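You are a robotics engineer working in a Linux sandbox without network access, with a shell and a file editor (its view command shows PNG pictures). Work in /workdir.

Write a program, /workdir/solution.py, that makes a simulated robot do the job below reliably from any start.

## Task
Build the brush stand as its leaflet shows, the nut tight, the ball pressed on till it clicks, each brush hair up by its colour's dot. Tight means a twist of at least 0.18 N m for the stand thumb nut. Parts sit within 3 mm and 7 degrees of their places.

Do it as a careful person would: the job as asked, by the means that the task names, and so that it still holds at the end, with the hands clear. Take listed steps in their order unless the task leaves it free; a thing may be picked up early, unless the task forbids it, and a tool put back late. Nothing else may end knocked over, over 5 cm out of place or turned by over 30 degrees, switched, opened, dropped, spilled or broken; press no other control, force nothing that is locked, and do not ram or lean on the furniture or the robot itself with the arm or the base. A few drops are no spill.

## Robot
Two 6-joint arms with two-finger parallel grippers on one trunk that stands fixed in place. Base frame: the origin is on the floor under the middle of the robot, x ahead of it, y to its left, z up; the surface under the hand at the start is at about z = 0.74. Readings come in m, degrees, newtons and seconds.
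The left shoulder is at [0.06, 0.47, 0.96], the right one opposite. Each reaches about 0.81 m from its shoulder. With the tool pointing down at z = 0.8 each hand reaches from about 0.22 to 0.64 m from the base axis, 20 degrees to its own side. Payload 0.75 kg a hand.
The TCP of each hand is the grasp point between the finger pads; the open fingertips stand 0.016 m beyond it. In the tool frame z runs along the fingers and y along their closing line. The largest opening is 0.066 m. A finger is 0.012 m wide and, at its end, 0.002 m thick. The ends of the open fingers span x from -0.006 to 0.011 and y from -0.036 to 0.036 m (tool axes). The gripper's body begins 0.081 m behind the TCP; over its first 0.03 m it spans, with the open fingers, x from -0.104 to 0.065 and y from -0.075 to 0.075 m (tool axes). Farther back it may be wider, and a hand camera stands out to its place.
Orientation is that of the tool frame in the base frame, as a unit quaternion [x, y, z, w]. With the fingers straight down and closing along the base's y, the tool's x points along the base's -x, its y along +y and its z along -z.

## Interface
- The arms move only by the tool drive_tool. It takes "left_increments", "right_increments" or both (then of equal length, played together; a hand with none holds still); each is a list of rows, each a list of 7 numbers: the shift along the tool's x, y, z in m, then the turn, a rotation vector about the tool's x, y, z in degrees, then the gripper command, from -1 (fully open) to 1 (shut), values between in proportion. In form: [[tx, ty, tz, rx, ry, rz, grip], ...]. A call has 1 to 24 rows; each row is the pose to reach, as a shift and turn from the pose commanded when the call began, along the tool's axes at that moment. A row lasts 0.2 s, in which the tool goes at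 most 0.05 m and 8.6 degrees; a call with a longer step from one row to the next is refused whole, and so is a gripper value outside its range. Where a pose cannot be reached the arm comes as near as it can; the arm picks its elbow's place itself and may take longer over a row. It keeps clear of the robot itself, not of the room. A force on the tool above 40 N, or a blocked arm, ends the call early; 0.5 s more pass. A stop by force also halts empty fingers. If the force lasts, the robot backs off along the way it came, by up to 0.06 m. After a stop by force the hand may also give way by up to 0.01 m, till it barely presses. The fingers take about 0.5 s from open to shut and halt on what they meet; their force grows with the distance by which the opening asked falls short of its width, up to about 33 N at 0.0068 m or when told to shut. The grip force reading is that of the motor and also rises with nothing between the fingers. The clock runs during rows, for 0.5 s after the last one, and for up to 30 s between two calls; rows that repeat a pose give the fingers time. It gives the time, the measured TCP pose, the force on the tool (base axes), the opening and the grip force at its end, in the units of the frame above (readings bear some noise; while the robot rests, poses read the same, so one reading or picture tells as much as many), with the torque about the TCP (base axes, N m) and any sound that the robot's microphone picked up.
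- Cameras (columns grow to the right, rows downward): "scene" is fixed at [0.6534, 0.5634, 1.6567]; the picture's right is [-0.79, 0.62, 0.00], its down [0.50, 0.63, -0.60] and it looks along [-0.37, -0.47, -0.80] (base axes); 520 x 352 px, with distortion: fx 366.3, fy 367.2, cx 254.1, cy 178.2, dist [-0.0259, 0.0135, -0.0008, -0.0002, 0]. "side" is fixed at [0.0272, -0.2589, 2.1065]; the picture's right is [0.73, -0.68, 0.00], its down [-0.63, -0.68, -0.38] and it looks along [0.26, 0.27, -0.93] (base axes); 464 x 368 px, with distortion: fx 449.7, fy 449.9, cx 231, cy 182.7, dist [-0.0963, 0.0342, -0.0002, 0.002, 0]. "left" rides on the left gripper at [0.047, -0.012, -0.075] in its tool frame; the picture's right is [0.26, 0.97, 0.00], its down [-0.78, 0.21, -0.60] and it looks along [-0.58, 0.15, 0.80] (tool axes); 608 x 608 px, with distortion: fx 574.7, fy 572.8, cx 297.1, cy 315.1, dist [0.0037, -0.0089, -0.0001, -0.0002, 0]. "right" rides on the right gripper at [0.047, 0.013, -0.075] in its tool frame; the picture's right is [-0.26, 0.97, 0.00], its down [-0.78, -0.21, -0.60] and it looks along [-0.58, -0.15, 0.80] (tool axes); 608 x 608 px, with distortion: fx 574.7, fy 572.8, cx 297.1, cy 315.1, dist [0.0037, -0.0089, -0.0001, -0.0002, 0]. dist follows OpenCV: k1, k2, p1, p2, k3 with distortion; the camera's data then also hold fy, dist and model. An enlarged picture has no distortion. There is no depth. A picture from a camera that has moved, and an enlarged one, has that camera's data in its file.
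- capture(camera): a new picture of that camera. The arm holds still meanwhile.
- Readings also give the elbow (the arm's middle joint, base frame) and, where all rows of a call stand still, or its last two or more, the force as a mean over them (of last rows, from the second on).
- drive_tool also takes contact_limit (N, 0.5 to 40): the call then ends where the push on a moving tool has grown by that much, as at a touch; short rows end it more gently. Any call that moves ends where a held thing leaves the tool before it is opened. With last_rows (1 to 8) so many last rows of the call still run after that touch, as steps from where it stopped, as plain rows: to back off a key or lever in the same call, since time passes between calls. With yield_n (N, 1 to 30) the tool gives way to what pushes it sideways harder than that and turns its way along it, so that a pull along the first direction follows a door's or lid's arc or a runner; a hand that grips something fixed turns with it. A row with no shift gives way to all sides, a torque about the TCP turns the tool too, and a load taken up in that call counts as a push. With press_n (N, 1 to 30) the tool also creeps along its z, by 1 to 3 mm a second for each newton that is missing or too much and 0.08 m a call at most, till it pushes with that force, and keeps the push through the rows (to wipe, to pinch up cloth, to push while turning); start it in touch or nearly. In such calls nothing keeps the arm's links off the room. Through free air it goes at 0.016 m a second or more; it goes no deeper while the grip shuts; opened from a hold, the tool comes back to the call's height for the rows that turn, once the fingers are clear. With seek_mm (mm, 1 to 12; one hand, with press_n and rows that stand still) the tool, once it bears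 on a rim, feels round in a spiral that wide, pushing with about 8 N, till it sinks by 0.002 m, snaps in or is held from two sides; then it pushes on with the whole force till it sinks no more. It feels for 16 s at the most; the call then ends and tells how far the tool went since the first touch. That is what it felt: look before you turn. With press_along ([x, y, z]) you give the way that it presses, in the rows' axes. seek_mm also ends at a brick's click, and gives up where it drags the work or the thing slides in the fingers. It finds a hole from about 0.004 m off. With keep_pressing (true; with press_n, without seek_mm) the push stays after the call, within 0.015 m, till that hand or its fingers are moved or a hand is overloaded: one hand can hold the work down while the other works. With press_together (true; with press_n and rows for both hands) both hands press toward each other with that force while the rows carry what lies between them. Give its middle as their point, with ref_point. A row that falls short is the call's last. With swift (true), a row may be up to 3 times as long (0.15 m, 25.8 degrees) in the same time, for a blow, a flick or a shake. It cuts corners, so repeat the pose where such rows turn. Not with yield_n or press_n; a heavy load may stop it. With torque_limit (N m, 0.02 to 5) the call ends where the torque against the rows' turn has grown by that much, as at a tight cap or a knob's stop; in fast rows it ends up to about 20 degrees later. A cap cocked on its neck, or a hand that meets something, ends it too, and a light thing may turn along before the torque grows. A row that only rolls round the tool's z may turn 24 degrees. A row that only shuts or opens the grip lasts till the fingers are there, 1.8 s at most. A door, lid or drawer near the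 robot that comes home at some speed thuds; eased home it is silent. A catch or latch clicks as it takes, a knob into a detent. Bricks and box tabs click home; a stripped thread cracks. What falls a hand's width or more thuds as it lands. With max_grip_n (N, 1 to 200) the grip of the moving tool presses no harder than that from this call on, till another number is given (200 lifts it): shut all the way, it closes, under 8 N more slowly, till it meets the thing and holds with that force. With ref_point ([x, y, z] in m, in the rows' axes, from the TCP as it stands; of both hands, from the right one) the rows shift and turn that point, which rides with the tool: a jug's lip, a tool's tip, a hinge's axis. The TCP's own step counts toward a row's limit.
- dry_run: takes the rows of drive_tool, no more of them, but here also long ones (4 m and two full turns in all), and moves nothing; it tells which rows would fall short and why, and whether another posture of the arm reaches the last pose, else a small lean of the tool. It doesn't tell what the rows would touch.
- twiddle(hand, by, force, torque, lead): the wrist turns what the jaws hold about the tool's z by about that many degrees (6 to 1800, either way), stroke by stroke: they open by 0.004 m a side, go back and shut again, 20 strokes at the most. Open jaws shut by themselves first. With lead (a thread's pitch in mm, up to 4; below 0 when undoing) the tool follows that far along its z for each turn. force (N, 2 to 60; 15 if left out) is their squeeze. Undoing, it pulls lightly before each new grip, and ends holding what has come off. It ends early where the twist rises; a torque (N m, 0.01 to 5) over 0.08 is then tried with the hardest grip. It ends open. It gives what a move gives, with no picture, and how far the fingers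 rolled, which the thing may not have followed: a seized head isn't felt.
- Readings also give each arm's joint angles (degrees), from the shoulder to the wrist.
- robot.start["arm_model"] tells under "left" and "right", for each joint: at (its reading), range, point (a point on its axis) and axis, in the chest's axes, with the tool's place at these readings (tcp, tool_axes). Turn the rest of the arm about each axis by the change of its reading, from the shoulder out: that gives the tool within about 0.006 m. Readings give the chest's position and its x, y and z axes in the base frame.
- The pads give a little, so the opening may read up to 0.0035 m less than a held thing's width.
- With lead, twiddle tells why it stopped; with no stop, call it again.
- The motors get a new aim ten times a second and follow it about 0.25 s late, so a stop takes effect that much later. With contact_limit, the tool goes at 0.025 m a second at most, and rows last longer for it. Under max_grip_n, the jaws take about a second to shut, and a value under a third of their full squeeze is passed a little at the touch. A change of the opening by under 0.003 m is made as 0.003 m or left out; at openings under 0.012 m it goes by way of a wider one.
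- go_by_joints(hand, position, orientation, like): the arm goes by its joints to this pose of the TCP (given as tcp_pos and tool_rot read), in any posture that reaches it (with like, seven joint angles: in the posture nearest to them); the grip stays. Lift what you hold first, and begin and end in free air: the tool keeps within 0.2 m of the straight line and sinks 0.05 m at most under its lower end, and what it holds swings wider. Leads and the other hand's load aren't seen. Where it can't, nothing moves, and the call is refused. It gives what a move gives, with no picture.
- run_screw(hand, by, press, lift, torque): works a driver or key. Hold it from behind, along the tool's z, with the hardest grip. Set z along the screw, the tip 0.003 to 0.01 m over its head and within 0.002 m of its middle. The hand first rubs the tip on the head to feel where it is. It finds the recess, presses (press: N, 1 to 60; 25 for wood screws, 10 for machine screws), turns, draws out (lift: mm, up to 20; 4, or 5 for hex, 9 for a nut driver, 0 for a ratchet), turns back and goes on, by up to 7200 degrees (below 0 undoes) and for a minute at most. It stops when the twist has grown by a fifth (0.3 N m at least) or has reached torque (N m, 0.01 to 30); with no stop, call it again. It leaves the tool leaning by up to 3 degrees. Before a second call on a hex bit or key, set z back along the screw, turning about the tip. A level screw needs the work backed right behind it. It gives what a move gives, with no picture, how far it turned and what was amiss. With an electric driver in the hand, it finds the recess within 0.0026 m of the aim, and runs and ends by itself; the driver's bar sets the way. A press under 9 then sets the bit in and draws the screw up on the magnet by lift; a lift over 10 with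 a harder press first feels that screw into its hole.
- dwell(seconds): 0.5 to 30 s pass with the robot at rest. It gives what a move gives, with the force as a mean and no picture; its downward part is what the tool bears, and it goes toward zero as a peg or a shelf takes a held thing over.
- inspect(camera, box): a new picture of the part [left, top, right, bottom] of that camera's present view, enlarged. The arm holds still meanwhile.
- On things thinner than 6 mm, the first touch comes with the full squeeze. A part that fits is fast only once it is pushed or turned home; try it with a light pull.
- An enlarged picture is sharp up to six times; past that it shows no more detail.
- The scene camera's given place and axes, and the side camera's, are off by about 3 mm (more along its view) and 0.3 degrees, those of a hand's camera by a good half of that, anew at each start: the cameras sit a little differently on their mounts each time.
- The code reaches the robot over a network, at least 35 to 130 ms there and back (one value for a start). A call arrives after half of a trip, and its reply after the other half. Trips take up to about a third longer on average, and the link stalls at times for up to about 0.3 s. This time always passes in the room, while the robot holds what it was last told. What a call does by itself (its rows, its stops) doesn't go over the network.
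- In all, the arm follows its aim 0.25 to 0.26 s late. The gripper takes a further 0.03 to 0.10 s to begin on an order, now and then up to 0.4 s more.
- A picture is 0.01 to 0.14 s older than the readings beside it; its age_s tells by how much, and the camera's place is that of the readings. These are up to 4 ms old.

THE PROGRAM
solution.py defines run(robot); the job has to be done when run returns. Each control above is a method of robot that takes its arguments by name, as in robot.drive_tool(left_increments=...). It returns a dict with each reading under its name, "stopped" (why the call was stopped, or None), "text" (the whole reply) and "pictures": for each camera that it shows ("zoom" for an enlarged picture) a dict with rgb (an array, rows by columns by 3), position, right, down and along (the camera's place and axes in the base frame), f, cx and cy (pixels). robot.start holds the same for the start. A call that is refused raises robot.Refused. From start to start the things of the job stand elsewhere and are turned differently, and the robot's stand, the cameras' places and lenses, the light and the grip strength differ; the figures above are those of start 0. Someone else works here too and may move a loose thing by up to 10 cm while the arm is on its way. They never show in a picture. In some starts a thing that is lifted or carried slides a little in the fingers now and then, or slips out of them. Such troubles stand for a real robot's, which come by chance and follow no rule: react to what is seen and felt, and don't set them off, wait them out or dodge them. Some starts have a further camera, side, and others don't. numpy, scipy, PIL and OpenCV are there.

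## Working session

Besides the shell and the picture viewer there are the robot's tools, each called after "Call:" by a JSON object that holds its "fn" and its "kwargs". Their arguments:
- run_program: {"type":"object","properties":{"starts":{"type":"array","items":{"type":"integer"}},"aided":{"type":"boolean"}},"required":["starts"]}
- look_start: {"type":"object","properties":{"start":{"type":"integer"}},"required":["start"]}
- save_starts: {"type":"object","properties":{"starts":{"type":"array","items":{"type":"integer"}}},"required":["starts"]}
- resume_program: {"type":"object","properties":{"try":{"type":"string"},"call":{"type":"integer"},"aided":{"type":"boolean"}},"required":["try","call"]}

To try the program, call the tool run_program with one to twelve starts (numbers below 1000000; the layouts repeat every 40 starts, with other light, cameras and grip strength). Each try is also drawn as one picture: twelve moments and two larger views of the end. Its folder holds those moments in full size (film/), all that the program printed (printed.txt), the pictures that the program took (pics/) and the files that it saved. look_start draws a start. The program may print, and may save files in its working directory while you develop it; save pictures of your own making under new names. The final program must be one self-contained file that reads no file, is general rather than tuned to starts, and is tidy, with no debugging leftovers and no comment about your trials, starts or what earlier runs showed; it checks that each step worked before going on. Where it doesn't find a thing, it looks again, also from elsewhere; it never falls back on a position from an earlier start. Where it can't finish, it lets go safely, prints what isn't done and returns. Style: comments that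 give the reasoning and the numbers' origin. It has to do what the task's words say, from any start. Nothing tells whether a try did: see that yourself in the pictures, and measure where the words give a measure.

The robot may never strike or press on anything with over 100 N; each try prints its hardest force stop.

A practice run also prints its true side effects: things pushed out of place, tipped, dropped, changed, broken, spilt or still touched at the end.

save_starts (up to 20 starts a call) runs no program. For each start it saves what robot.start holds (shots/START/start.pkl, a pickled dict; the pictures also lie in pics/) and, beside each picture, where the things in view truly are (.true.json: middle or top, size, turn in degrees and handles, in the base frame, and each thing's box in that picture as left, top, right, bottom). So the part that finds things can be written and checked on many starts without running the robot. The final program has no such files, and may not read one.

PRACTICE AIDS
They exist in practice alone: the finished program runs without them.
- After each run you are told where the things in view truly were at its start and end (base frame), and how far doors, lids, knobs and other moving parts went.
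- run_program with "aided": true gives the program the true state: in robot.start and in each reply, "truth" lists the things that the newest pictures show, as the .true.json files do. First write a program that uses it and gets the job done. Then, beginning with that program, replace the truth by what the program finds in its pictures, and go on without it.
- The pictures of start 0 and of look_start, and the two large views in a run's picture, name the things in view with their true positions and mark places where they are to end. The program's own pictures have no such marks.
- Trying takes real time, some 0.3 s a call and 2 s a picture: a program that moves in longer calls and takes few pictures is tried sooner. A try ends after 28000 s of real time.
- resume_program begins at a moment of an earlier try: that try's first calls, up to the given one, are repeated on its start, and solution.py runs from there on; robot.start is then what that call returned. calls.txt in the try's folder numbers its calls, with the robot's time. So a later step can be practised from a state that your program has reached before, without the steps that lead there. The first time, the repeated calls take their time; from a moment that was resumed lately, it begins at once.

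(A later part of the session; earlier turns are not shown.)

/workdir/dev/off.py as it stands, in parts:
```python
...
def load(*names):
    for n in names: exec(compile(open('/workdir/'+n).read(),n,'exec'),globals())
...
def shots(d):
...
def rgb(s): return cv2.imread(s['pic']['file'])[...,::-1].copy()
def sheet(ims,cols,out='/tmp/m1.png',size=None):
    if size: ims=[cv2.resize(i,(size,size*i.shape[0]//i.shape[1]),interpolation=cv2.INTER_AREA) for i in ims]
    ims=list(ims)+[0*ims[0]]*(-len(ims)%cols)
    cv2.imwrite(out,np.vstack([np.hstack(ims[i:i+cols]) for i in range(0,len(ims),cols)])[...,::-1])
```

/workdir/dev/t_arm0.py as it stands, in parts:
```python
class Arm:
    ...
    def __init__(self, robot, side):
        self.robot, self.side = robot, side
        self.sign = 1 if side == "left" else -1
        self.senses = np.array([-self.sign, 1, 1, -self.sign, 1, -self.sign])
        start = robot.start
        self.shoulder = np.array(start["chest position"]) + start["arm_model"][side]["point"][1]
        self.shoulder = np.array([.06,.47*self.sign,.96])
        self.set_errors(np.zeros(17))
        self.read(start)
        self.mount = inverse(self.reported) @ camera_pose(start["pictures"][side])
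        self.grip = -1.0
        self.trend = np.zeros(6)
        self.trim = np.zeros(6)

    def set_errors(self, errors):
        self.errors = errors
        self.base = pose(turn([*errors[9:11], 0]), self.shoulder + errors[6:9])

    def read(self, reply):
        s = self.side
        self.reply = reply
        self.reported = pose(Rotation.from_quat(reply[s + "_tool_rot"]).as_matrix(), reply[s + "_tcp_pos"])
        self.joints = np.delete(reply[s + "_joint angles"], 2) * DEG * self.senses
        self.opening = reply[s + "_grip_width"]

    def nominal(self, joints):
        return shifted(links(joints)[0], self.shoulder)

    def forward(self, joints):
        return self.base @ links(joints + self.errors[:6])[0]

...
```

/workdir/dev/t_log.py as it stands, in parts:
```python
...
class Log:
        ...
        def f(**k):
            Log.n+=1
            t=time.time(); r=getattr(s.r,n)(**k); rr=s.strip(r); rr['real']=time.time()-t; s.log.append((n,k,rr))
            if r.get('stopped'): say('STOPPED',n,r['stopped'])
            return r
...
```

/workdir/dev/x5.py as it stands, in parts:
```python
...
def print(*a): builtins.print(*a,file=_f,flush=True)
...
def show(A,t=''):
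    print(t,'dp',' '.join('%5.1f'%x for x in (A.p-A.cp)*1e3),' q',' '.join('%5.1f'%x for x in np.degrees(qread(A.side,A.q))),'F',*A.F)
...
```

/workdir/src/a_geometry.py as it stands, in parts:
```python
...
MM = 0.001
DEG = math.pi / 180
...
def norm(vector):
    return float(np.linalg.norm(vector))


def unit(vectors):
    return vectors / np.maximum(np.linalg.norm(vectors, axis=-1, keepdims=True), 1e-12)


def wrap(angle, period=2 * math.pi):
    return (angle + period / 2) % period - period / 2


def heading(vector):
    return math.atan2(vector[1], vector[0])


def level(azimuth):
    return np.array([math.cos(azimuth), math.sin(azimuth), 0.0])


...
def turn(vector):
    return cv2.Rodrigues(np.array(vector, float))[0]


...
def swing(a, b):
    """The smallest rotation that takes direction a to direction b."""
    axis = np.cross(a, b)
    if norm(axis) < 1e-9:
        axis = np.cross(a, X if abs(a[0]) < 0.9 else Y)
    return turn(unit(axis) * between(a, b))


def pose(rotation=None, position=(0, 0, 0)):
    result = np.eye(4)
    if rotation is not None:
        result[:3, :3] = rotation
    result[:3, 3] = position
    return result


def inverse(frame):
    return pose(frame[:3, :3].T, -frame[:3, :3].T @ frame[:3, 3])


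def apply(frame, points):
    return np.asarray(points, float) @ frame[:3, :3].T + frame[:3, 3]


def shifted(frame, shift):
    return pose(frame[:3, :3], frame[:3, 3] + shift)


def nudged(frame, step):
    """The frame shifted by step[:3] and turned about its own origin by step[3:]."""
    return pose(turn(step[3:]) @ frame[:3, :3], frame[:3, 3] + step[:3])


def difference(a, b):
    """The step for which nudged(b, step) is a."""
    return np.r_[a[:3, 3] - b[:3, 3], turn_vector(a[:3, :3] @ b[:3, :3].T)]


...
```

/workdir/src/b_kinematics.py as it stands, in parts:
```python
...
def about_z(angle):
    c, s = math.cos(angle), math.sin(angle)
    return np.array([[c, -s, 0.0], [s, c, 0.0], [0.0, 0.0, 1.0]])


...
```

```bash
cd /workdir/src && cat > c_shapes.py <<'E'
# ---------------------------------------------------------------------------
# Shapes: what a thing looks like from anywhere, and the room it takes
# ---------------------------------------------------------------------------

def circle(centre, radius, count, axes=(X, Y)):
    """Points and tangents round a circle."""
    angles = (np.arange(count)[:, None] + 0.5) * 2 * math.pi / count
    outward = np.cos(angles) * axes[0] + np.sin(angles) * axes[1]
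    return centre + radius * outward, np.cos(angles) * axes[1] - np.sin(angles) * axes[0]


def line(start, end, count):
    """Points and tangents along a line; the ends are left out, for corners blur."""
    return start + np.linspace(0.12, 0.88, count)[:, None] * (end - start), np.tile(unit(end - start), (count, 1))


def square(half, height):
    return [np.array([x * half, y * half, height]) for x, y in ((1, 1), (-1, 1), (-1, -1), (1, -1))]


def square_edges(half, height, count=10):
    corners = square(half, height)
    return [line(corners[k - 1], corners[k], count) for k in range(4)]


def station(index, radius, height):
    """One of the eight places round the post; they lie half a step off its flats."""
    return radius * level((22.5 + 45 * index) * DEG) + height * Z


def station_circles(radius, height, size, count=14):
    return [circle(station(k, radius, height), size, count) for k in range(8)]


class Turned:
    """A turned part: its profile as (radius, height) in mm, anticlockwise from below.

    The origin is the middle of its underside. Marks are further edges that
    show on it. Round profiles name their sphere (centre height, radius).
    """

    CELL = 0.2 * MM
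    BORDER = 15 * MM

    def __init__(self, profile, marks=(), sphere=None):
        self.profile = np.array(profile, float) * MM
        self.sphere = sphere
        self.radius, self.height = self.profile.max(0)
        self.middle = 0.5 * self.height * Z
        self.size = math.hypot(self.radius, self.height / 2)
        rims = [] if sphere else [circle(z * Z, r, 72 if r > 20 * MM else 44 if r > 5.5 * MM else 14)
                                  for r, z in self.profile if r > 0]
        self.edges = rims + list(marks)
        columns, rows = ((self.profile.max(0) + [self.BORDER, 2 * self.BORDER]) / self.CELL).astype(int)
        filled = np.zeros((rows, columns), np.uint8)
        cv2.fillPoly(filled, [np.round((self.profile + [0, self.BORDER]) / self.CELL).astype(np.int32)], 1)
        self.depths = self.CELL * (cv2.distanceTransform(1 - filled, cv2.DIST_L2, 5)
                                   - np.maximum(cv2.distanceTransform(filled, cv2.DIST_L2, 5) - 1, 0))

    def distance(self, points):
        """How far points are from the surface; below zero inside."""
        across = np.hypot(points[..., 0], points[..., 1]) / self.CELL
        up = (points[..., 2] + self.BORDER) / self.CELL
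        row, column = np.clip(up, 0, len(self.depths) - 1), np.minimum(across, self.depths.shape[1] - 1)
        beyond = self.CELL * np.hypot(across - column, up - row)
        return self.depths[(row + 0.5).astype(int), (column + 0.5).astype(int)] + beyond

    def hides(self, points, eye):
        """Which points this shape hides from the eye."""
        rays = eye - points
        flat = np.maximum((rays[:, :2] ** 2).sum(1), 1e-12)
        nearest = -(points[:, :2] * rays[:, :2]).sum(1) / flat
        half = np.sqrt(np.maximum(nearest ** 2 + (self.radius ** 2 - (points[:, :2] ** 2).sum(1)) / flat, 0))
        ends = (np.array([[0], [self.height]]) - points[:, 2]) / np.where(rays[:, 2] == 0, 1e-12, rays[:, 2])
        first = np.maximum.reduce([nearest - half, ends.min(0), 0 * half])
        last = np.minimum.reduce([nearest + half, ends.max(0), 0 * half + 1])
        crossing = first < last
        along = first[crossing, None] + np.linspace(0.02, 0.98, 24) * (last - first)[crossing, None]
        samples = points[crossing, None] + along[..., None] * rays[crossing, None]
        crossing[crossing] = (self.distance(samples) < -0.5 * self.CELL).any(1)
        return crossing

    def outline(self, eye):
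        """Points and tangents of all edges and limbs as from the eye, and which of them show."""
        edges = list(self.edges)
        if self.sphere:
            centre, radius = self.sphere[0] * Z, self.sphere[1]
            ratio = min(radius / norm(eye - centre), 0.99)
            edges.append(circle(centre + ratio ** 2 * (eye - centre), radius * math.sqrt(1 - ratio ** 2), 90,
                                swing(Z, eye - centre).T))
        real = [True] * len(edges)
        for (r0, z0), (r1, z1) in zip(self.profile, self.profile[1:]):
            if z1 > z0 and r0 > 0 and r1 > 0 and not self.sphere:
                cosine = (r0 + (r1 - r0) * (eye[2] - z0) / (z1 - z0)) / max(math.hypot(*eye[:2]), 1e-9)
                for sense in (-1, 1):
                    side = level(heading(eye) + sense * math.acos(np.clip(cosine, -1, 1)))
                    count = 30 if z1 - z0 > 50 * MM else 12 if z1 - z0 > 17 * MM else 6 if z1 - z0 > 3.5 * MM else 2
                    edges.append(line(r0 * side + z0 * Z, r1 * side + z1 * Z, count))
                    real.append(abs(cosine) < 0.95)
        points, tangents = (np.vstack(column) for column in zip(*edges))
        return points, tangents, np.repeat(real, [len(edge[0]) for edge in edges]) & ~self.hides(points, eye)


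class Block:
    """A box about its middle, as an obstacle."""

    def __init__(self, sides):
        self.half = np.array(sides) / 2
        self.middle = np.zeros(3)
        self.size = norm(self.half)

    def distance(self, points):
        beyond = abs(points) - self.half
        return np.linalg.norm(np.maximum(beyond, 0), axis=-1) + np.minimum(beyond.max(-1), 0)


class Thing:
    """A shape with a name and, once it has been seen, a place."""

    def __init__(self, name, shape, frame=None):
        self.name, self.shape, self.frame = name, shape, frame

    @property
    def middle(self):
        return apply(self.frame, self.shape.middle)

    @property
    def axis(self):
        return self.frame[:3, 2]


E
cat > d_vision.py <<'E'
# ---------------------------------------------------------------------------
# Pictures, and fitting shapes to their edges
# ---------------------------------------------------------------------------

def camera_pose(picture):
    axes = np.c_[picture["right"], picture["down"], picture["along"]]
    return pose(Rotation.from_matrix(axes).as_matrix(), picture["position"])


def finger_corners(opening, sense, height):
    """The corners of one finger's cross-section at this height along the tool's z.

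    The tip is centred 2.7 mm off the TCP and the finger flares by 0.3 mm per
    mm behind it, as its outline in the hand cameras shows.
    """
    back = FINGER_TIP - height
    half = 5.6 * MM + 0.3 * back
    inner, outer = opening / 2 + 0.02 * back, opening / 2 + 2.7 * MM + 0.31 * back
    return np.array([(FINGER_MIDDLE + x, sense * y, height)
                     for x, y in ((-half, inner), (half, inner), (half, outer), (-half, outer))])


class View:
    """A hand camera's picture with its calibrated pose.

    The lens distorts by about a tenth of a pixel, so it is taken as a pinhole.
    """

    def __init__(self, picture, arm):
        self.rgb = np.ascontiguousarray(picture["rgb"], np.uint8)
        self.focal = np.array([picture["f"], picture.get("fy") or picture["f"]])
        self.centre = np.array([picture["cx"], picture["cy"]])
        self.arm, self.joints, self.opening = arm, arm.joints, arm.opening
        self.reported = camera_pose(picture) @ inverse(arm.mount)
        self.relocate()

    def relocate(self):
        """Take up the arm's latest calibration and blank out its fingers."""
        self.frame = self.arm.corrected(self.reported, self.joints) @ self.arm.true_mount
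        self.eye = self.frame[:3, 3]
        self.free = np.zeros(self.rgb.shape[:2], np.uint8)
        self.free[4:-4, 4:-4] = 1
        # The blanked band round a finger covers the mount's doubt, seen from 0.09 m.
        band = int(2 * self.arm.mount_doubt * self.focal[0] / 0.09)
        for sense in (-1, 1):
            corners = np.vstack([finger_corners(self.opening, sense, z) for z in (FINGER_TIP, -55 * MM)])
            hull = cv2.convexHull(self.pixels(apply(self.frame @ inverse(self.arm.true_mount), corners))
                                  .astype(np.int32))
            cv2.fillPoly(self.free, [hull], 0)
            cv2.polylines(self.free, [hull], True, 0, band)

    def pixels(self, points):
        local = (points - self.eye) @ self.frame[:3, :3]
        return self.centre + self.focal * local[..., :2] / np.maximum(local[..., 2:], 1e-3)

    def rays(self, pixels):
        flat = (np.asarray(pixels, float) - self.centre) / self.focal
        return unit(np.concatenate([flat, np.ones_like(flat[..., :1])], -1) @ self.frame[:3, :3].T)

    def at_height(self, pixels, height):
        rays = self.rays(pixels)
        return self.eye + rays * (height - self.eye[2]) / np.minimum(rays[..., 2:], -1e-3)

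    def scale(self, point):
        """Pixels per metre at this point."""
        return self.focal[0] / max(float((point - self.eye) @ self.frame[:3, 2]), 1e-3)

    def shows(self, pixels):
        column, row = np.moveaxis(np.clip(pixels + 0.5, 0, np.array(self.free.shape[::-1]) - 1).astype(int), -1, 0)
        return self.free[row, column] > 0

    def colours(self, pixels):
        return sample(self.rgb, pixels)

    def outline(self, shape, frame, others=()):
        """The shape's visible edge points: in space, in the picture, and their normals there."""
        points, tangents, shown = shape.outline(apply(inverse(frame), self.eye))
        points, tangents = apply(frame, points[shown]), tangents[shown] @ frame[:3, :3].T
        pixels = self.pixels(points)
        shown = self.shows(pixels)
        for other in others:
            back = inverse(other.frame)
            shown &= ~other.shape.hides(apply(back, points), apply(back, self.eye))
        along = unit(self.pixels(points + 0.1 * MM * tangents) - pixels)
        return points[shown], pixels[shown], np.c_[-along[shown, 1], along[shown, 0]]


def sample(image, pixels):
    """The image's values between its pixels."""
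    limit = np.array(image.shape[1::-1]) - 1.001
    pixels = np.clip(pixels, 0, limit)
    whole = pixels.astype(int)
    x, y = whole[..., 0], whole[..., 1]
    u, v = (pixels - whole)[..., :1], (pixels - whole)[..., 1:]
    return ((image[y, x] * (1 - u) + image[y, x + 1] * u) * (1 - v)
            + (image[y + 1, x] * (1 - u) + image[y + 1, x + 1] * u) * v)


def edge_offsets(view, pixels, normals, reach):
    """How far along its normal each point finds an edge, and how clear that is (0 to 1)."""
    steps = np.arange(-reach - 2, reach + 3)
    across = pixels[:, None] + steps[:, None] * normals[:, None]
    tangents = np.c_[normals[:, 1], -normals[:, 0]][:, None]
    profile = sum(view.colours(across + shift * tangents) for shift in (-1.3, 0, 1.3)) / 3
    slope = np.linalg.norm(profile[:, 2:] - profile[:, :-2], axis=2) / 2
    before, here, after = slope[:, :-2], slope[:, 1:-1], slope[:, 2:]
    # Grain makes slopes of up to about 2 levels a pixel; a ripple beside a
    # far stronger edge is the camera's sharpening.
    peak = (here >= before) & (here > after) & (here > 2.0) & view.shows(across[:, 2:-2])
    peak &= here > 0.35 * cv2.dilate(slope, np.ones((1, 7)))[:, 1:-1]
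    clearness = peak * here / (here + 6.0)
    best = np.argmax(clearness * np.exp(-0.5 * (steps[2:-2] / (0.8 * reach)) ** 2), axis=1)
    before, here, after, clearness = (a[np.arange(len(best)), best] for a in (before, here, after, clearness))
    return best - reach + 0.5 * (after - before) / np.maximum(2 * here - before - after, 1e-6), clearness


class Fit:
    """A shape's pose fitted to the edges in one or more views.

    doubt is the guess's standard deviation: three shifts and three turns
    along the given axes, about the given pivot in the shape. support tells
    what share of the visible outline lies on an edge.
    """

    def __init__(self, shape, guess, views, doubt, others=(), axes=None, pivot=None, reach=6):
        pivot = shape.middle if pivot is None else pivot
        spin = np.kron(np.eye(2), np.eye(3) if axes is None else axes)
        prior = spin @ np.diag(np.asarray(doubt, float) ** -2) @ spin.T
        start = here = guess @ pose(position=pivot)
        for width in (reach, reach, 0.7 * reach, 0.5 * reach, 0.35 * reach, 2, 2, 2):
            width = max(2, round(width))
            slopes, offsets, clearness = self.measure(shape, here, pivot, views, others, width)
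            moved, step = difference(here, start), np.zeros(6)
            for tolerance in (0.7 * width, 0.45 * width, 0.3 * width):
                misses = offsets - slopes @ step
                # An edge point is good to about half a pixel.
                weights = clearness / (1 + (misses / tolerance) ** 2) ** 2 / 0.5 ** 2
                self.information = slopes.T @ (slopes * weights[:, None]) + prior
                step = np.linalg.solve(self.information, slopes.T @ (weights * offsets) - prior @ moved)
            here = nudged(here, step)
        self.frame = here @ pose(position=-pivot)
        self.count = len(offsets)
        self.hits = float((np.minimum(2 * clearness, 1) * (abs(offsets - slopes @ step) < 1.0)).sum())
        self.support = self.hits / max(self.count, 20)

    @staticmethod
    def measure(shape, here, pivot, views, others, width):
        rows = [(np.zeros((0, 6)), np.zeros(0), np.zeros(0))]
        for view in views:
            points, pixels, normals = view.outline(shape, here @ pose(position=-pivot), others)
            if len(points):
                depth = (points - view.eye) @ view.frame[:3, 2]
                local = np.c_[normals * view.focal, -(normals * (pixels - view.centre)).sum(1)] / depth[:, None]
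                slope = local @ view.frame[:3, :3].T
                offsets, clearness = edge_offsets(view, pixels, normals, width)
                rows.append((np.c_[slope, np.cross(points - here[:3, 3], slope)],
                             np.where(clearness > 0, offsets, 0), clearness))
        return (np.concatenate(column) for column in zip(*rows))


E
cat > /workdir/dev/t_arm0b.py <<'E'
FINGER_TIP=16*MM; FINGER_MIDDLE=2.7*MM
def _se(self,errors):
    self.errors = errors
    self.base = pose(turn([*errors[9:11], 0]), self.shoulder + errors[6:9])
Arm.true_mount=property(lambda s:nudged(s.mount,s.errors[11:]))
Arm.mount_doubt=4*MM
Arm.corrected=lambda s,rep,j:s.forward(j) @ inverse(s.nominal(j)) @ rep
E
cat >> /workdir/dev/off.py <<'E'
class Fake:
    def __init__(s,log): s.start=log[0][2]
    def note(s,**k): pass
def say(*a): print(*a)
def views_of(d):
    S,log=shots(d); arms={k:Arm(Fake(log),k) for k in('left','right')}; V=[]
    for s in S:
        if s['cam'] not in arms or not s['pic']['file']: continue
        A=arms[s['cam']]; A.read(s['read']); v=View(dict(s['pic'],rgb=rgb(s)),A); v.shot=s; V.append(v)
    return V,arms,log
def draw(v,items,text='',others=()):
    im=v.rgb.copy()
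    for c in cv2.findContours(v.free,1,1)[0]: cv2.polylines(im,[c],True,(0,160,255),1)
    for shape,fr in items:
        P,px,n=v.outline(shape,fr,others)
        if len(px)==0: continue
        o,c=edge_offsets(v,px,n,2)
        for u,oo,cc in zip(px,o,c): cv2.circle(im,(int(u[0]*16),int(u[1]*16)),20,(0,255,0) if cc>0 and abs(oo)<1 else (255,0,255),-1,cv2.LINE_AA,4)
    cv2.putText(im,text,(8,26),0,.8,(0,0,0),4);cv2.putText(im,text,(8,26),0,.8,(255,255,0),2)
    return im
E
cd /workdir/dev; python3 - <<'E'
import off
from off import *
load('src/c_shapes.py','src/d_vision.py','dev/t_arm0.py','dev/t_arm0b.py')
V,arms,log=off.views_of('../runs/010_start3')
sheet([off.draw(v,[],str(i)) for i,v in list(enumerate(V))[::10]],4,size=380)
E
```

```text
(no output)
```

View /tmp/m1.png

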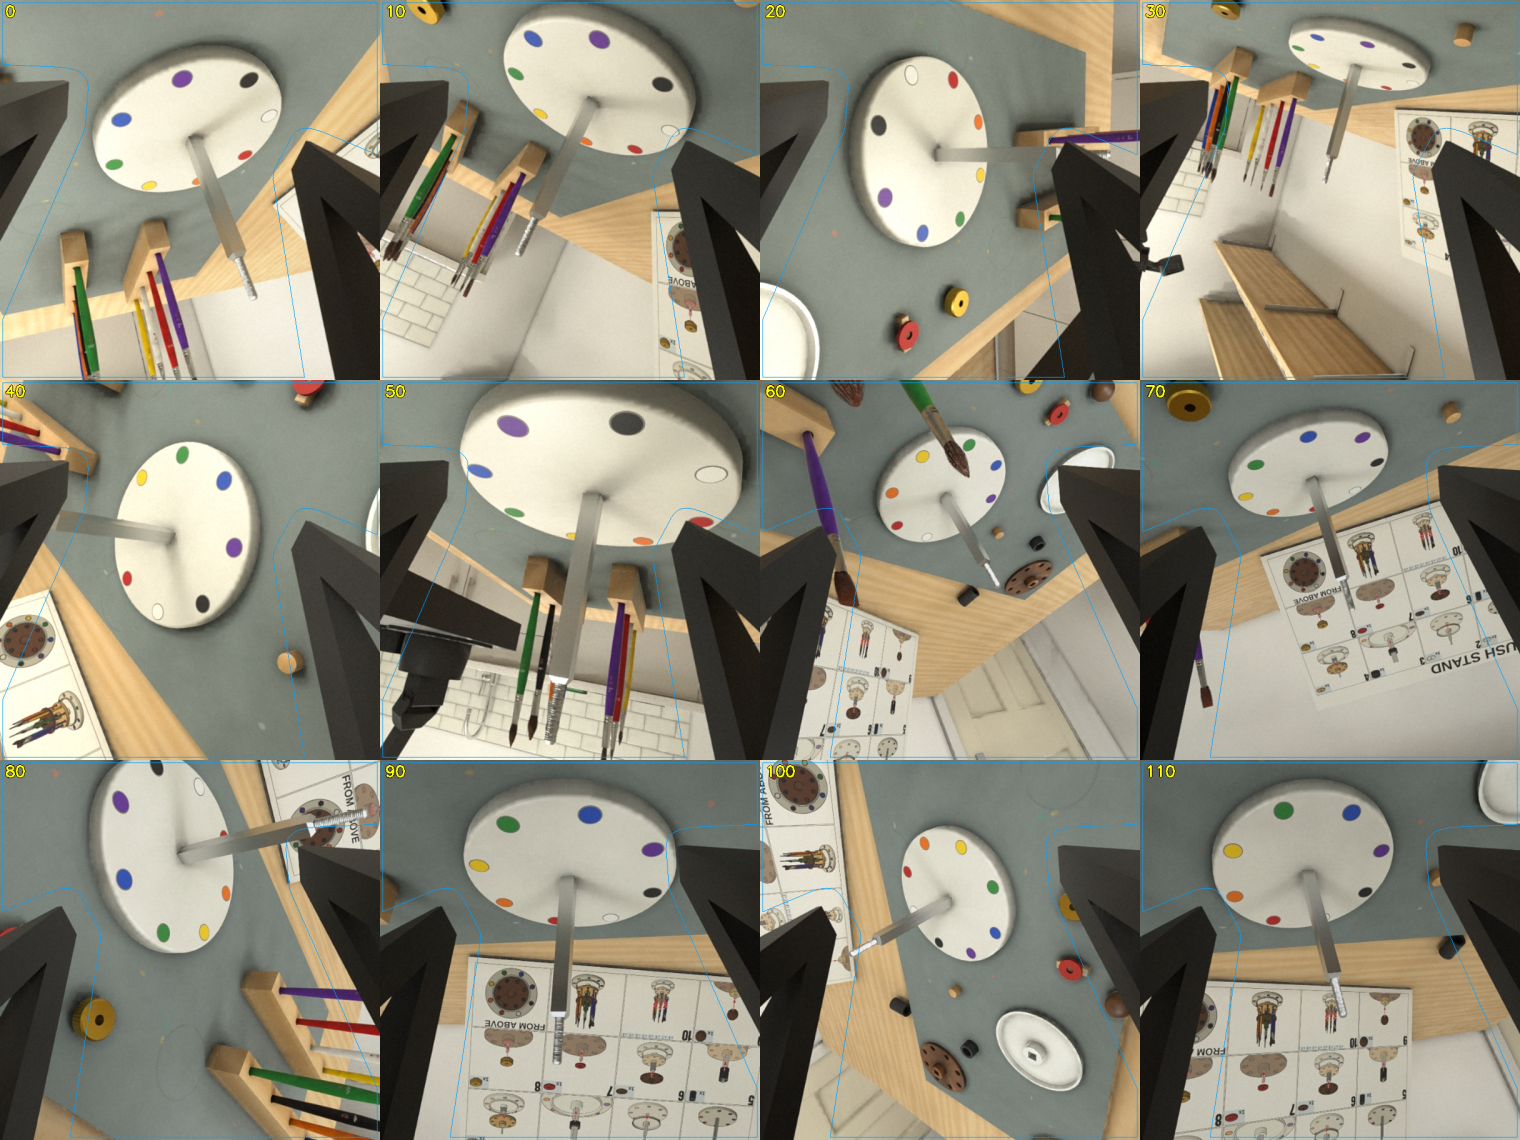

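```bash
cd /workdir/src && python3 - <<'E'
s=open('c_shapes.py').read()
s=s.replace('''    The origin is the middle of its underside. Marks are further edges that
    show on it. Round profiles name their sphere (centre height, radius).
''','''    The origin is the middle of its underside. sharp is the stretch of the
    profile that shows clear edges, and marks are further edges on the part.
    A round profile names its sphere (centre height, radius) instead.
''')
s=s.replace("def __init__(self, profile, marks=(), sphere=None):","def __init__(self, profile, marks=(), sharp=slice(None), sphere=None):")
s=s.replace("        self.sphere = sphere\n","        self.sharp = [] if sphere else self.profile[sharp]\n        self.sphere = sphere\n")
s=s.replace('''        rims = [] if sphere else [circle(z * Z, r, 72 if r > 20 * MM else 44 if r > 5.5 * MM else 14)
                                  for r, z in self.profile if r > 0]
''','''        rims = [circle(z * Z, r, 72 if r > 20 * MM else 44 if r > 5.5 * MM else 14) for r, z in self.sharp if r > 0]
''')
s=s.replace("zip(self.profile, self.profile[1:]):\n            if z1 > z0 and r0 > 0 and r1 > 0 and not self.sphere:","zip(self.sharp, self.sharp[1:]):\n            if z1 > z0 and r0 > 0 and r1 > 0:")
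open('c_shapes.py','w').write(s)
E
cat > /workdir/dev/t_foot.py <<'E'
TABLE=0.740; MAT=0.752
COLOURS = ("white", "black", "purple", "blue", "green", "yellow", "orange", "red")
HUES = {"red": 0, "orange": 26, "yellow": 48, "green": 124, "blue": 224, "purple": 266}
def foot_shape(ring=65,dot=6.8,half=5,shoulder=112,rod=3,top=146):
    posts=[line(a,b,24) for a,b in zip(square(half*MM,14*MM),square(half*MM,shoulder*MM))]
    return Turned([(0,0),(76,0),(76,14),(5,14),(5,shoulder),(rod,shoulder+2),(rod,top),(0,top)],
                  station_circles(ring*MM,14*MM,dot*MM,24)+posts,sharp=slice(5,None))
FOOT=foot_shape()

def hsv(rgb):
    """Hue (degrees), saturation and value (0 to 1) of colours in the last axis."""
    rgb=np.asarray(rgb,np.float32)
    return cv2.cvtColor(rgb.reshape(-1,1,3)/255,cv2.COLOR_RGB2HSV).reshape(rgb.shape)

def find_dots(view):
    least = view.rgb.min(2)
    ground = cv2.morphologyEx(least, cv2.MORPH_CLOSE, np.ones((51, 51)))
    found = []
    for outline in cv2.findContours(((least < 0.68 * ground) & (view.free > 0)).astype(np.uint8), cv2.RETR_LIST, cv2.CHAIN_APPROX_NONE)[0]:
        if len(outline) < 16: continue
        centre, sides, _ = cv2.fitEllipse(outline)
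        size = max(sides) / view.scale(view.at_height(centre, MAT + 14 * MM))
        if not 9 * MM < size < 18 * MM or cv2.contourArea(outline) < 0.92 * math.pi * sides[0] * sides[1] / 4: continue
        white = np.median(view.colours(centre + 1.4 * (outline[:, 0] - centre)), axis=0)
        hue, saturation, value = hsv(255 * view.colours(np.array(centre)) / np.maximum(white, 1))
        if hsv(white)[1] < 0.25:
            colour = "black" if saturation < 0.25 else min(HUES, key=lambda name: abs(wrap(hue - HUES[name], 360)))
            found.append((station(COLOURS.index(colour), 65 * MM, 14 * MM), centre))
    return found

def find_foot(view):
    dots = find_dots(view)
    if len(dots) < 4: return None
    places, pixels = (np.array(column) for column in zip(*dots))
    seen = view.at_height(pixels, MAT + 14 * MM)
    frames=[]
    for a, b in itertools.combinations(range(len(dots)), 2):
        rotation = about_z(heading(seen[a] - seen[b]) - heading(places[a] - places[b]))
        frames.append(pose(rotation, (seen[a] + seen[b] - rotation @ (places[a] + places[b])) / 2))
    agree = [np.linalg.norm(apply(frame, places) - seen, axis=1) < 14 * MM for frame in frames]
    frame, good = max(zip(frames, agree), key=lambda pair: pair[1].sum())
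    if good.sum() < 4: return None
    doubt = np.array([0.03] * 3 + [3 * DEG] * 3)
    step = least_squares(lambda x: np.r_[(view.pixels(apply(nudged(frame, x * doubt), places[good])) - pixels[good]).ravel(), x], np.zeros(6)).x
    fit = Fit(FOOT, nudged(frame, step * doubt), [view], doubt, reach=4, pivot=np.zeros(3))
    return fit if fit.support > 0.5 else None

ERROR_SIZES = np.r_[[0.4 * DEG] * 3, [1.3 * DEG] * 3, [3 * MM] * 3, [0.5 * DEG] * 2, [1.5 * MM] * 3, [0.15 * DEG] * 3]
def calibrate(arms, sightings):
    terms = []
    for view, fit in sightings:
        lever = np.eye(6)
        lever[:3, 3:] = np.cross(np.eye(3), fit.frame[:3, 3] - view.eye).T
        noise = lever @ np.diag([0.12 * MM] * 3 + [0.0007] * 3) ** 2 @ lever.T
        terms.append((view, inverse(view.frame) @ fit.frame, np.linalg.inv(np.linalg.cholesky(np.linalg.inv(fit.information) + noise))))
    def place(x): return pose(about_z(x[2]), (x[0], x[1], MAT))
    def misfit(x):
        for arm, errors in zip(arms, x[3:].reshape(len(arms), -1)): arm.set_errors(errors * ERROR_SIZES)
        return np.concatenate([x[3:]] + [weight @ difference(view.arm.corrected(view.reported, view.joints) @ view.arm.true_mount @ seen, place(x)) for view, seen, weight in terms])
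    last = sightings[-1][1].frame
    o = least_squares(misfit, np.concatenate([last[:2, 3], [heading(last[:, 0])]] + [arm.errors / ERROR_SIZES for arm in arms]), method='lm', xtol=1e-4)
    return place(o.x), misfit(o.x)[len(o.x)-3:].reshape(-1,6)
E
cd /workdir/dev; cat > c1.py <<'E'
import off
off.load('src/c_shapes.py','src/d_vision.py','dev/t_arm0.py','dev/t_arm0b.py','dev/t_foot.py')
from off import *
for d in sys.argv[1:]:
    V,arms,log=views_of(d); t=time.time()
    F=[find_foot(v) for v in V]; print(time.time()-t,[round(f.support,2) if f else None for f in F])
    S=[(v,f) for v,f in zip(V,F) if f]
    sheet([draw(v,[(FOOT,f.frame)]) for v,f in S[::20]],3,size=520)
    seen=[inverse(v.frame)@f.frame for v,f in S]
    for sub in (slice(None),slice(0,None,6),slice(1,None,6),slice(2,None,8),slice(None)):
        t=time.time(); foot,res=calibrate(list(arms.values()),S[sub]); print(len(res),round(time.time()-t,1),foot[:2,3],res.std(0).round(2))
        for a in arms.values(): print('   ',(a.errors*1e3).round(1))
        E=np.array([difference(v.arm.corrected(v.reported,v.joints)@v.arm.true_mount@z@pose(position=.1*Z),shifted(foot,.1*Z)) for (v,f),z in zip(S,seen)]); print('   rms',np.sqrt((E**2).mean(0))*1e3)
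    pickle.dump(({k:a.errors for k,a in arms.items()},foot),open(d+'/cal.pkl','wb'))
E
python3 c1.py ../runs/010_start3
```

```text
4.931533575057983 [0.87, 0.88, 0.88, 0.85, 0.77, 0.84, 0.87, 0.84, 0.89, 0.83, 0.87, 0.84, 0.82, 0.9, 0.77, 0.79, 0.84, 0.89, 0.85, 0.85, 0.87, 0.85, 0.86, 0.83, 0.86, 0.86, 0.85, 0.83, 0.85, 0.86, 0.86, 0.85, 0.84, 0.86, 0.86, 0.84, 0.86, 0.84, 0.89, 0.82, 0.89, 0.91, 0.9, 0.81, 0.89, 0.81, 0.86, 0.84, 0.86, 0.85, 0.81, 0.85, 0.88, 0.79, 0.89, 0.83, 0.87, 0.89, 0.92, 0.9, 0.82, 0.83, 0.84, 0.89, 0.88, 0.72, 0.91, 0.82, 0.86, 0.74, 0.89, 0.72, 0.84, 0.83, 0.78, 0.73, 0.87, 0.85, 0.85, 0.89, 0.82, 0.93, 0.87, 0.86, 0.86, 0.8, 0.82, 0.87, 0.77, 0.79, 0.87, 0.86, 0.85, 0.72, 0.82, 0.92, 0.86, 0.89, 0.77, 0.84, 0.87, 0.86, 0.93, 0.9, 0.85, 0.84, 0.91, 0.84, 0.88, 0.86, 0.87, 0.76, 0.9, 0.76, 0.85, 0.87, 0.87, 0.92, 0.88, 0.9]
120 2.8 [0.4638 0.0131] [1.11 0.95 1.48 1.76 1.74 1.1 ]
    [-4.1 -0.9 -5.3 25.6 28.  -4.2  0.6  0.1 -1.6  2.2  1.6 -1.2  0.6  0.1 -1.6  1.  -0.2]
    [ 7.1  9.5 -7.7  1.9 -3.8  8.2 -0.6 -0.1  0.5 -1.7 -5.5 -0.3  1.9  0.4  0.2 -1.5 -0.2]
   rms [0.238  0.2283 0.3138 1.7472 1.814  1.0401]
20 0.4 [0.4631 0.0141] [0.78 0.79 0.96 1.91 1.41 0.81]
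    [-4.9 -2.4 -4.6 25.4 28.2 -7.1  0.6  0.6 -1.1  5.   1.8 -0.8  0.2 -0.2 -1.8 -0.8 -0.1]
    [ 8.8  8.5 -6.1  1.4 -5.6  7.7 -0.6 -0.6  1.   0.5 -3.5 -0.2  2.9  1.6  3.7 -1.9 -0.3]
   rms [0.3294 0.3217 0.3036 2.2058 2.4971 1.0926]
20 0.4 [0.4638 0.0127] [0.7  0.61 1.09 0.9  1.14 0.64]
    [-4.7  0.7 -6.  25.6 27.6 -4.9  0.5  0.1 -0.9  2.3  0.4 -1.1  0.4  0.4 -1.7  0.9 -0.1]
    [ 7.2  7.9 -6.3  1.5 -4.1  8.8 -0.5 -0.1  0.6 -2.4 -4.9 -0.1  1.8  0.2 -0.3 -1.8 -0.1]
   rms [0.2847 0.2482 0.3337 1.7528 1.9736 1.1224]
15 0.2 [0.4646 0.0138] [1.05 0.74 1.42 1.02 0.91 0.78]
    [-2.2 -1.5 -5.  25.3 28.1 -3.2  0.6 -0.2 -1.6  3.   1.4 -1.1  0.8 -0.1 -0.6  0.9 -0.1]
    [ 4.9 11.3 -9.5  2.2 -4.5  6.4 -0.6  0.2  1.4 -2.3 -5.7  0.2  2.4  1.1 -0.7 -3.3 -0.3]
   rms [0.4324 0.3711 0.3626 2.0701 2.3452 1.2804]
120 2.3 [0.4638 0.0131] [1.11 0.95 1.48 1.76 1.74 1.1 ]
    [-4.1 -0.9 -5.3 25.6 28.  -4.2  0.6  0.1 -1.6  2.2  1.6 -1.2  0.6  0.1 -1.6  1.  -0.2]
    [ 7.1  9.5 -7.7  1.9 -3.8  8.2 -0.6 -0.1  0.5 -1.7 -5.5 -0.3  1.9  0.4  0.2 -1.5 -0.2]
   rms [0.238  0.2283 0.3138 1.7472 1.814  1.0401]
```

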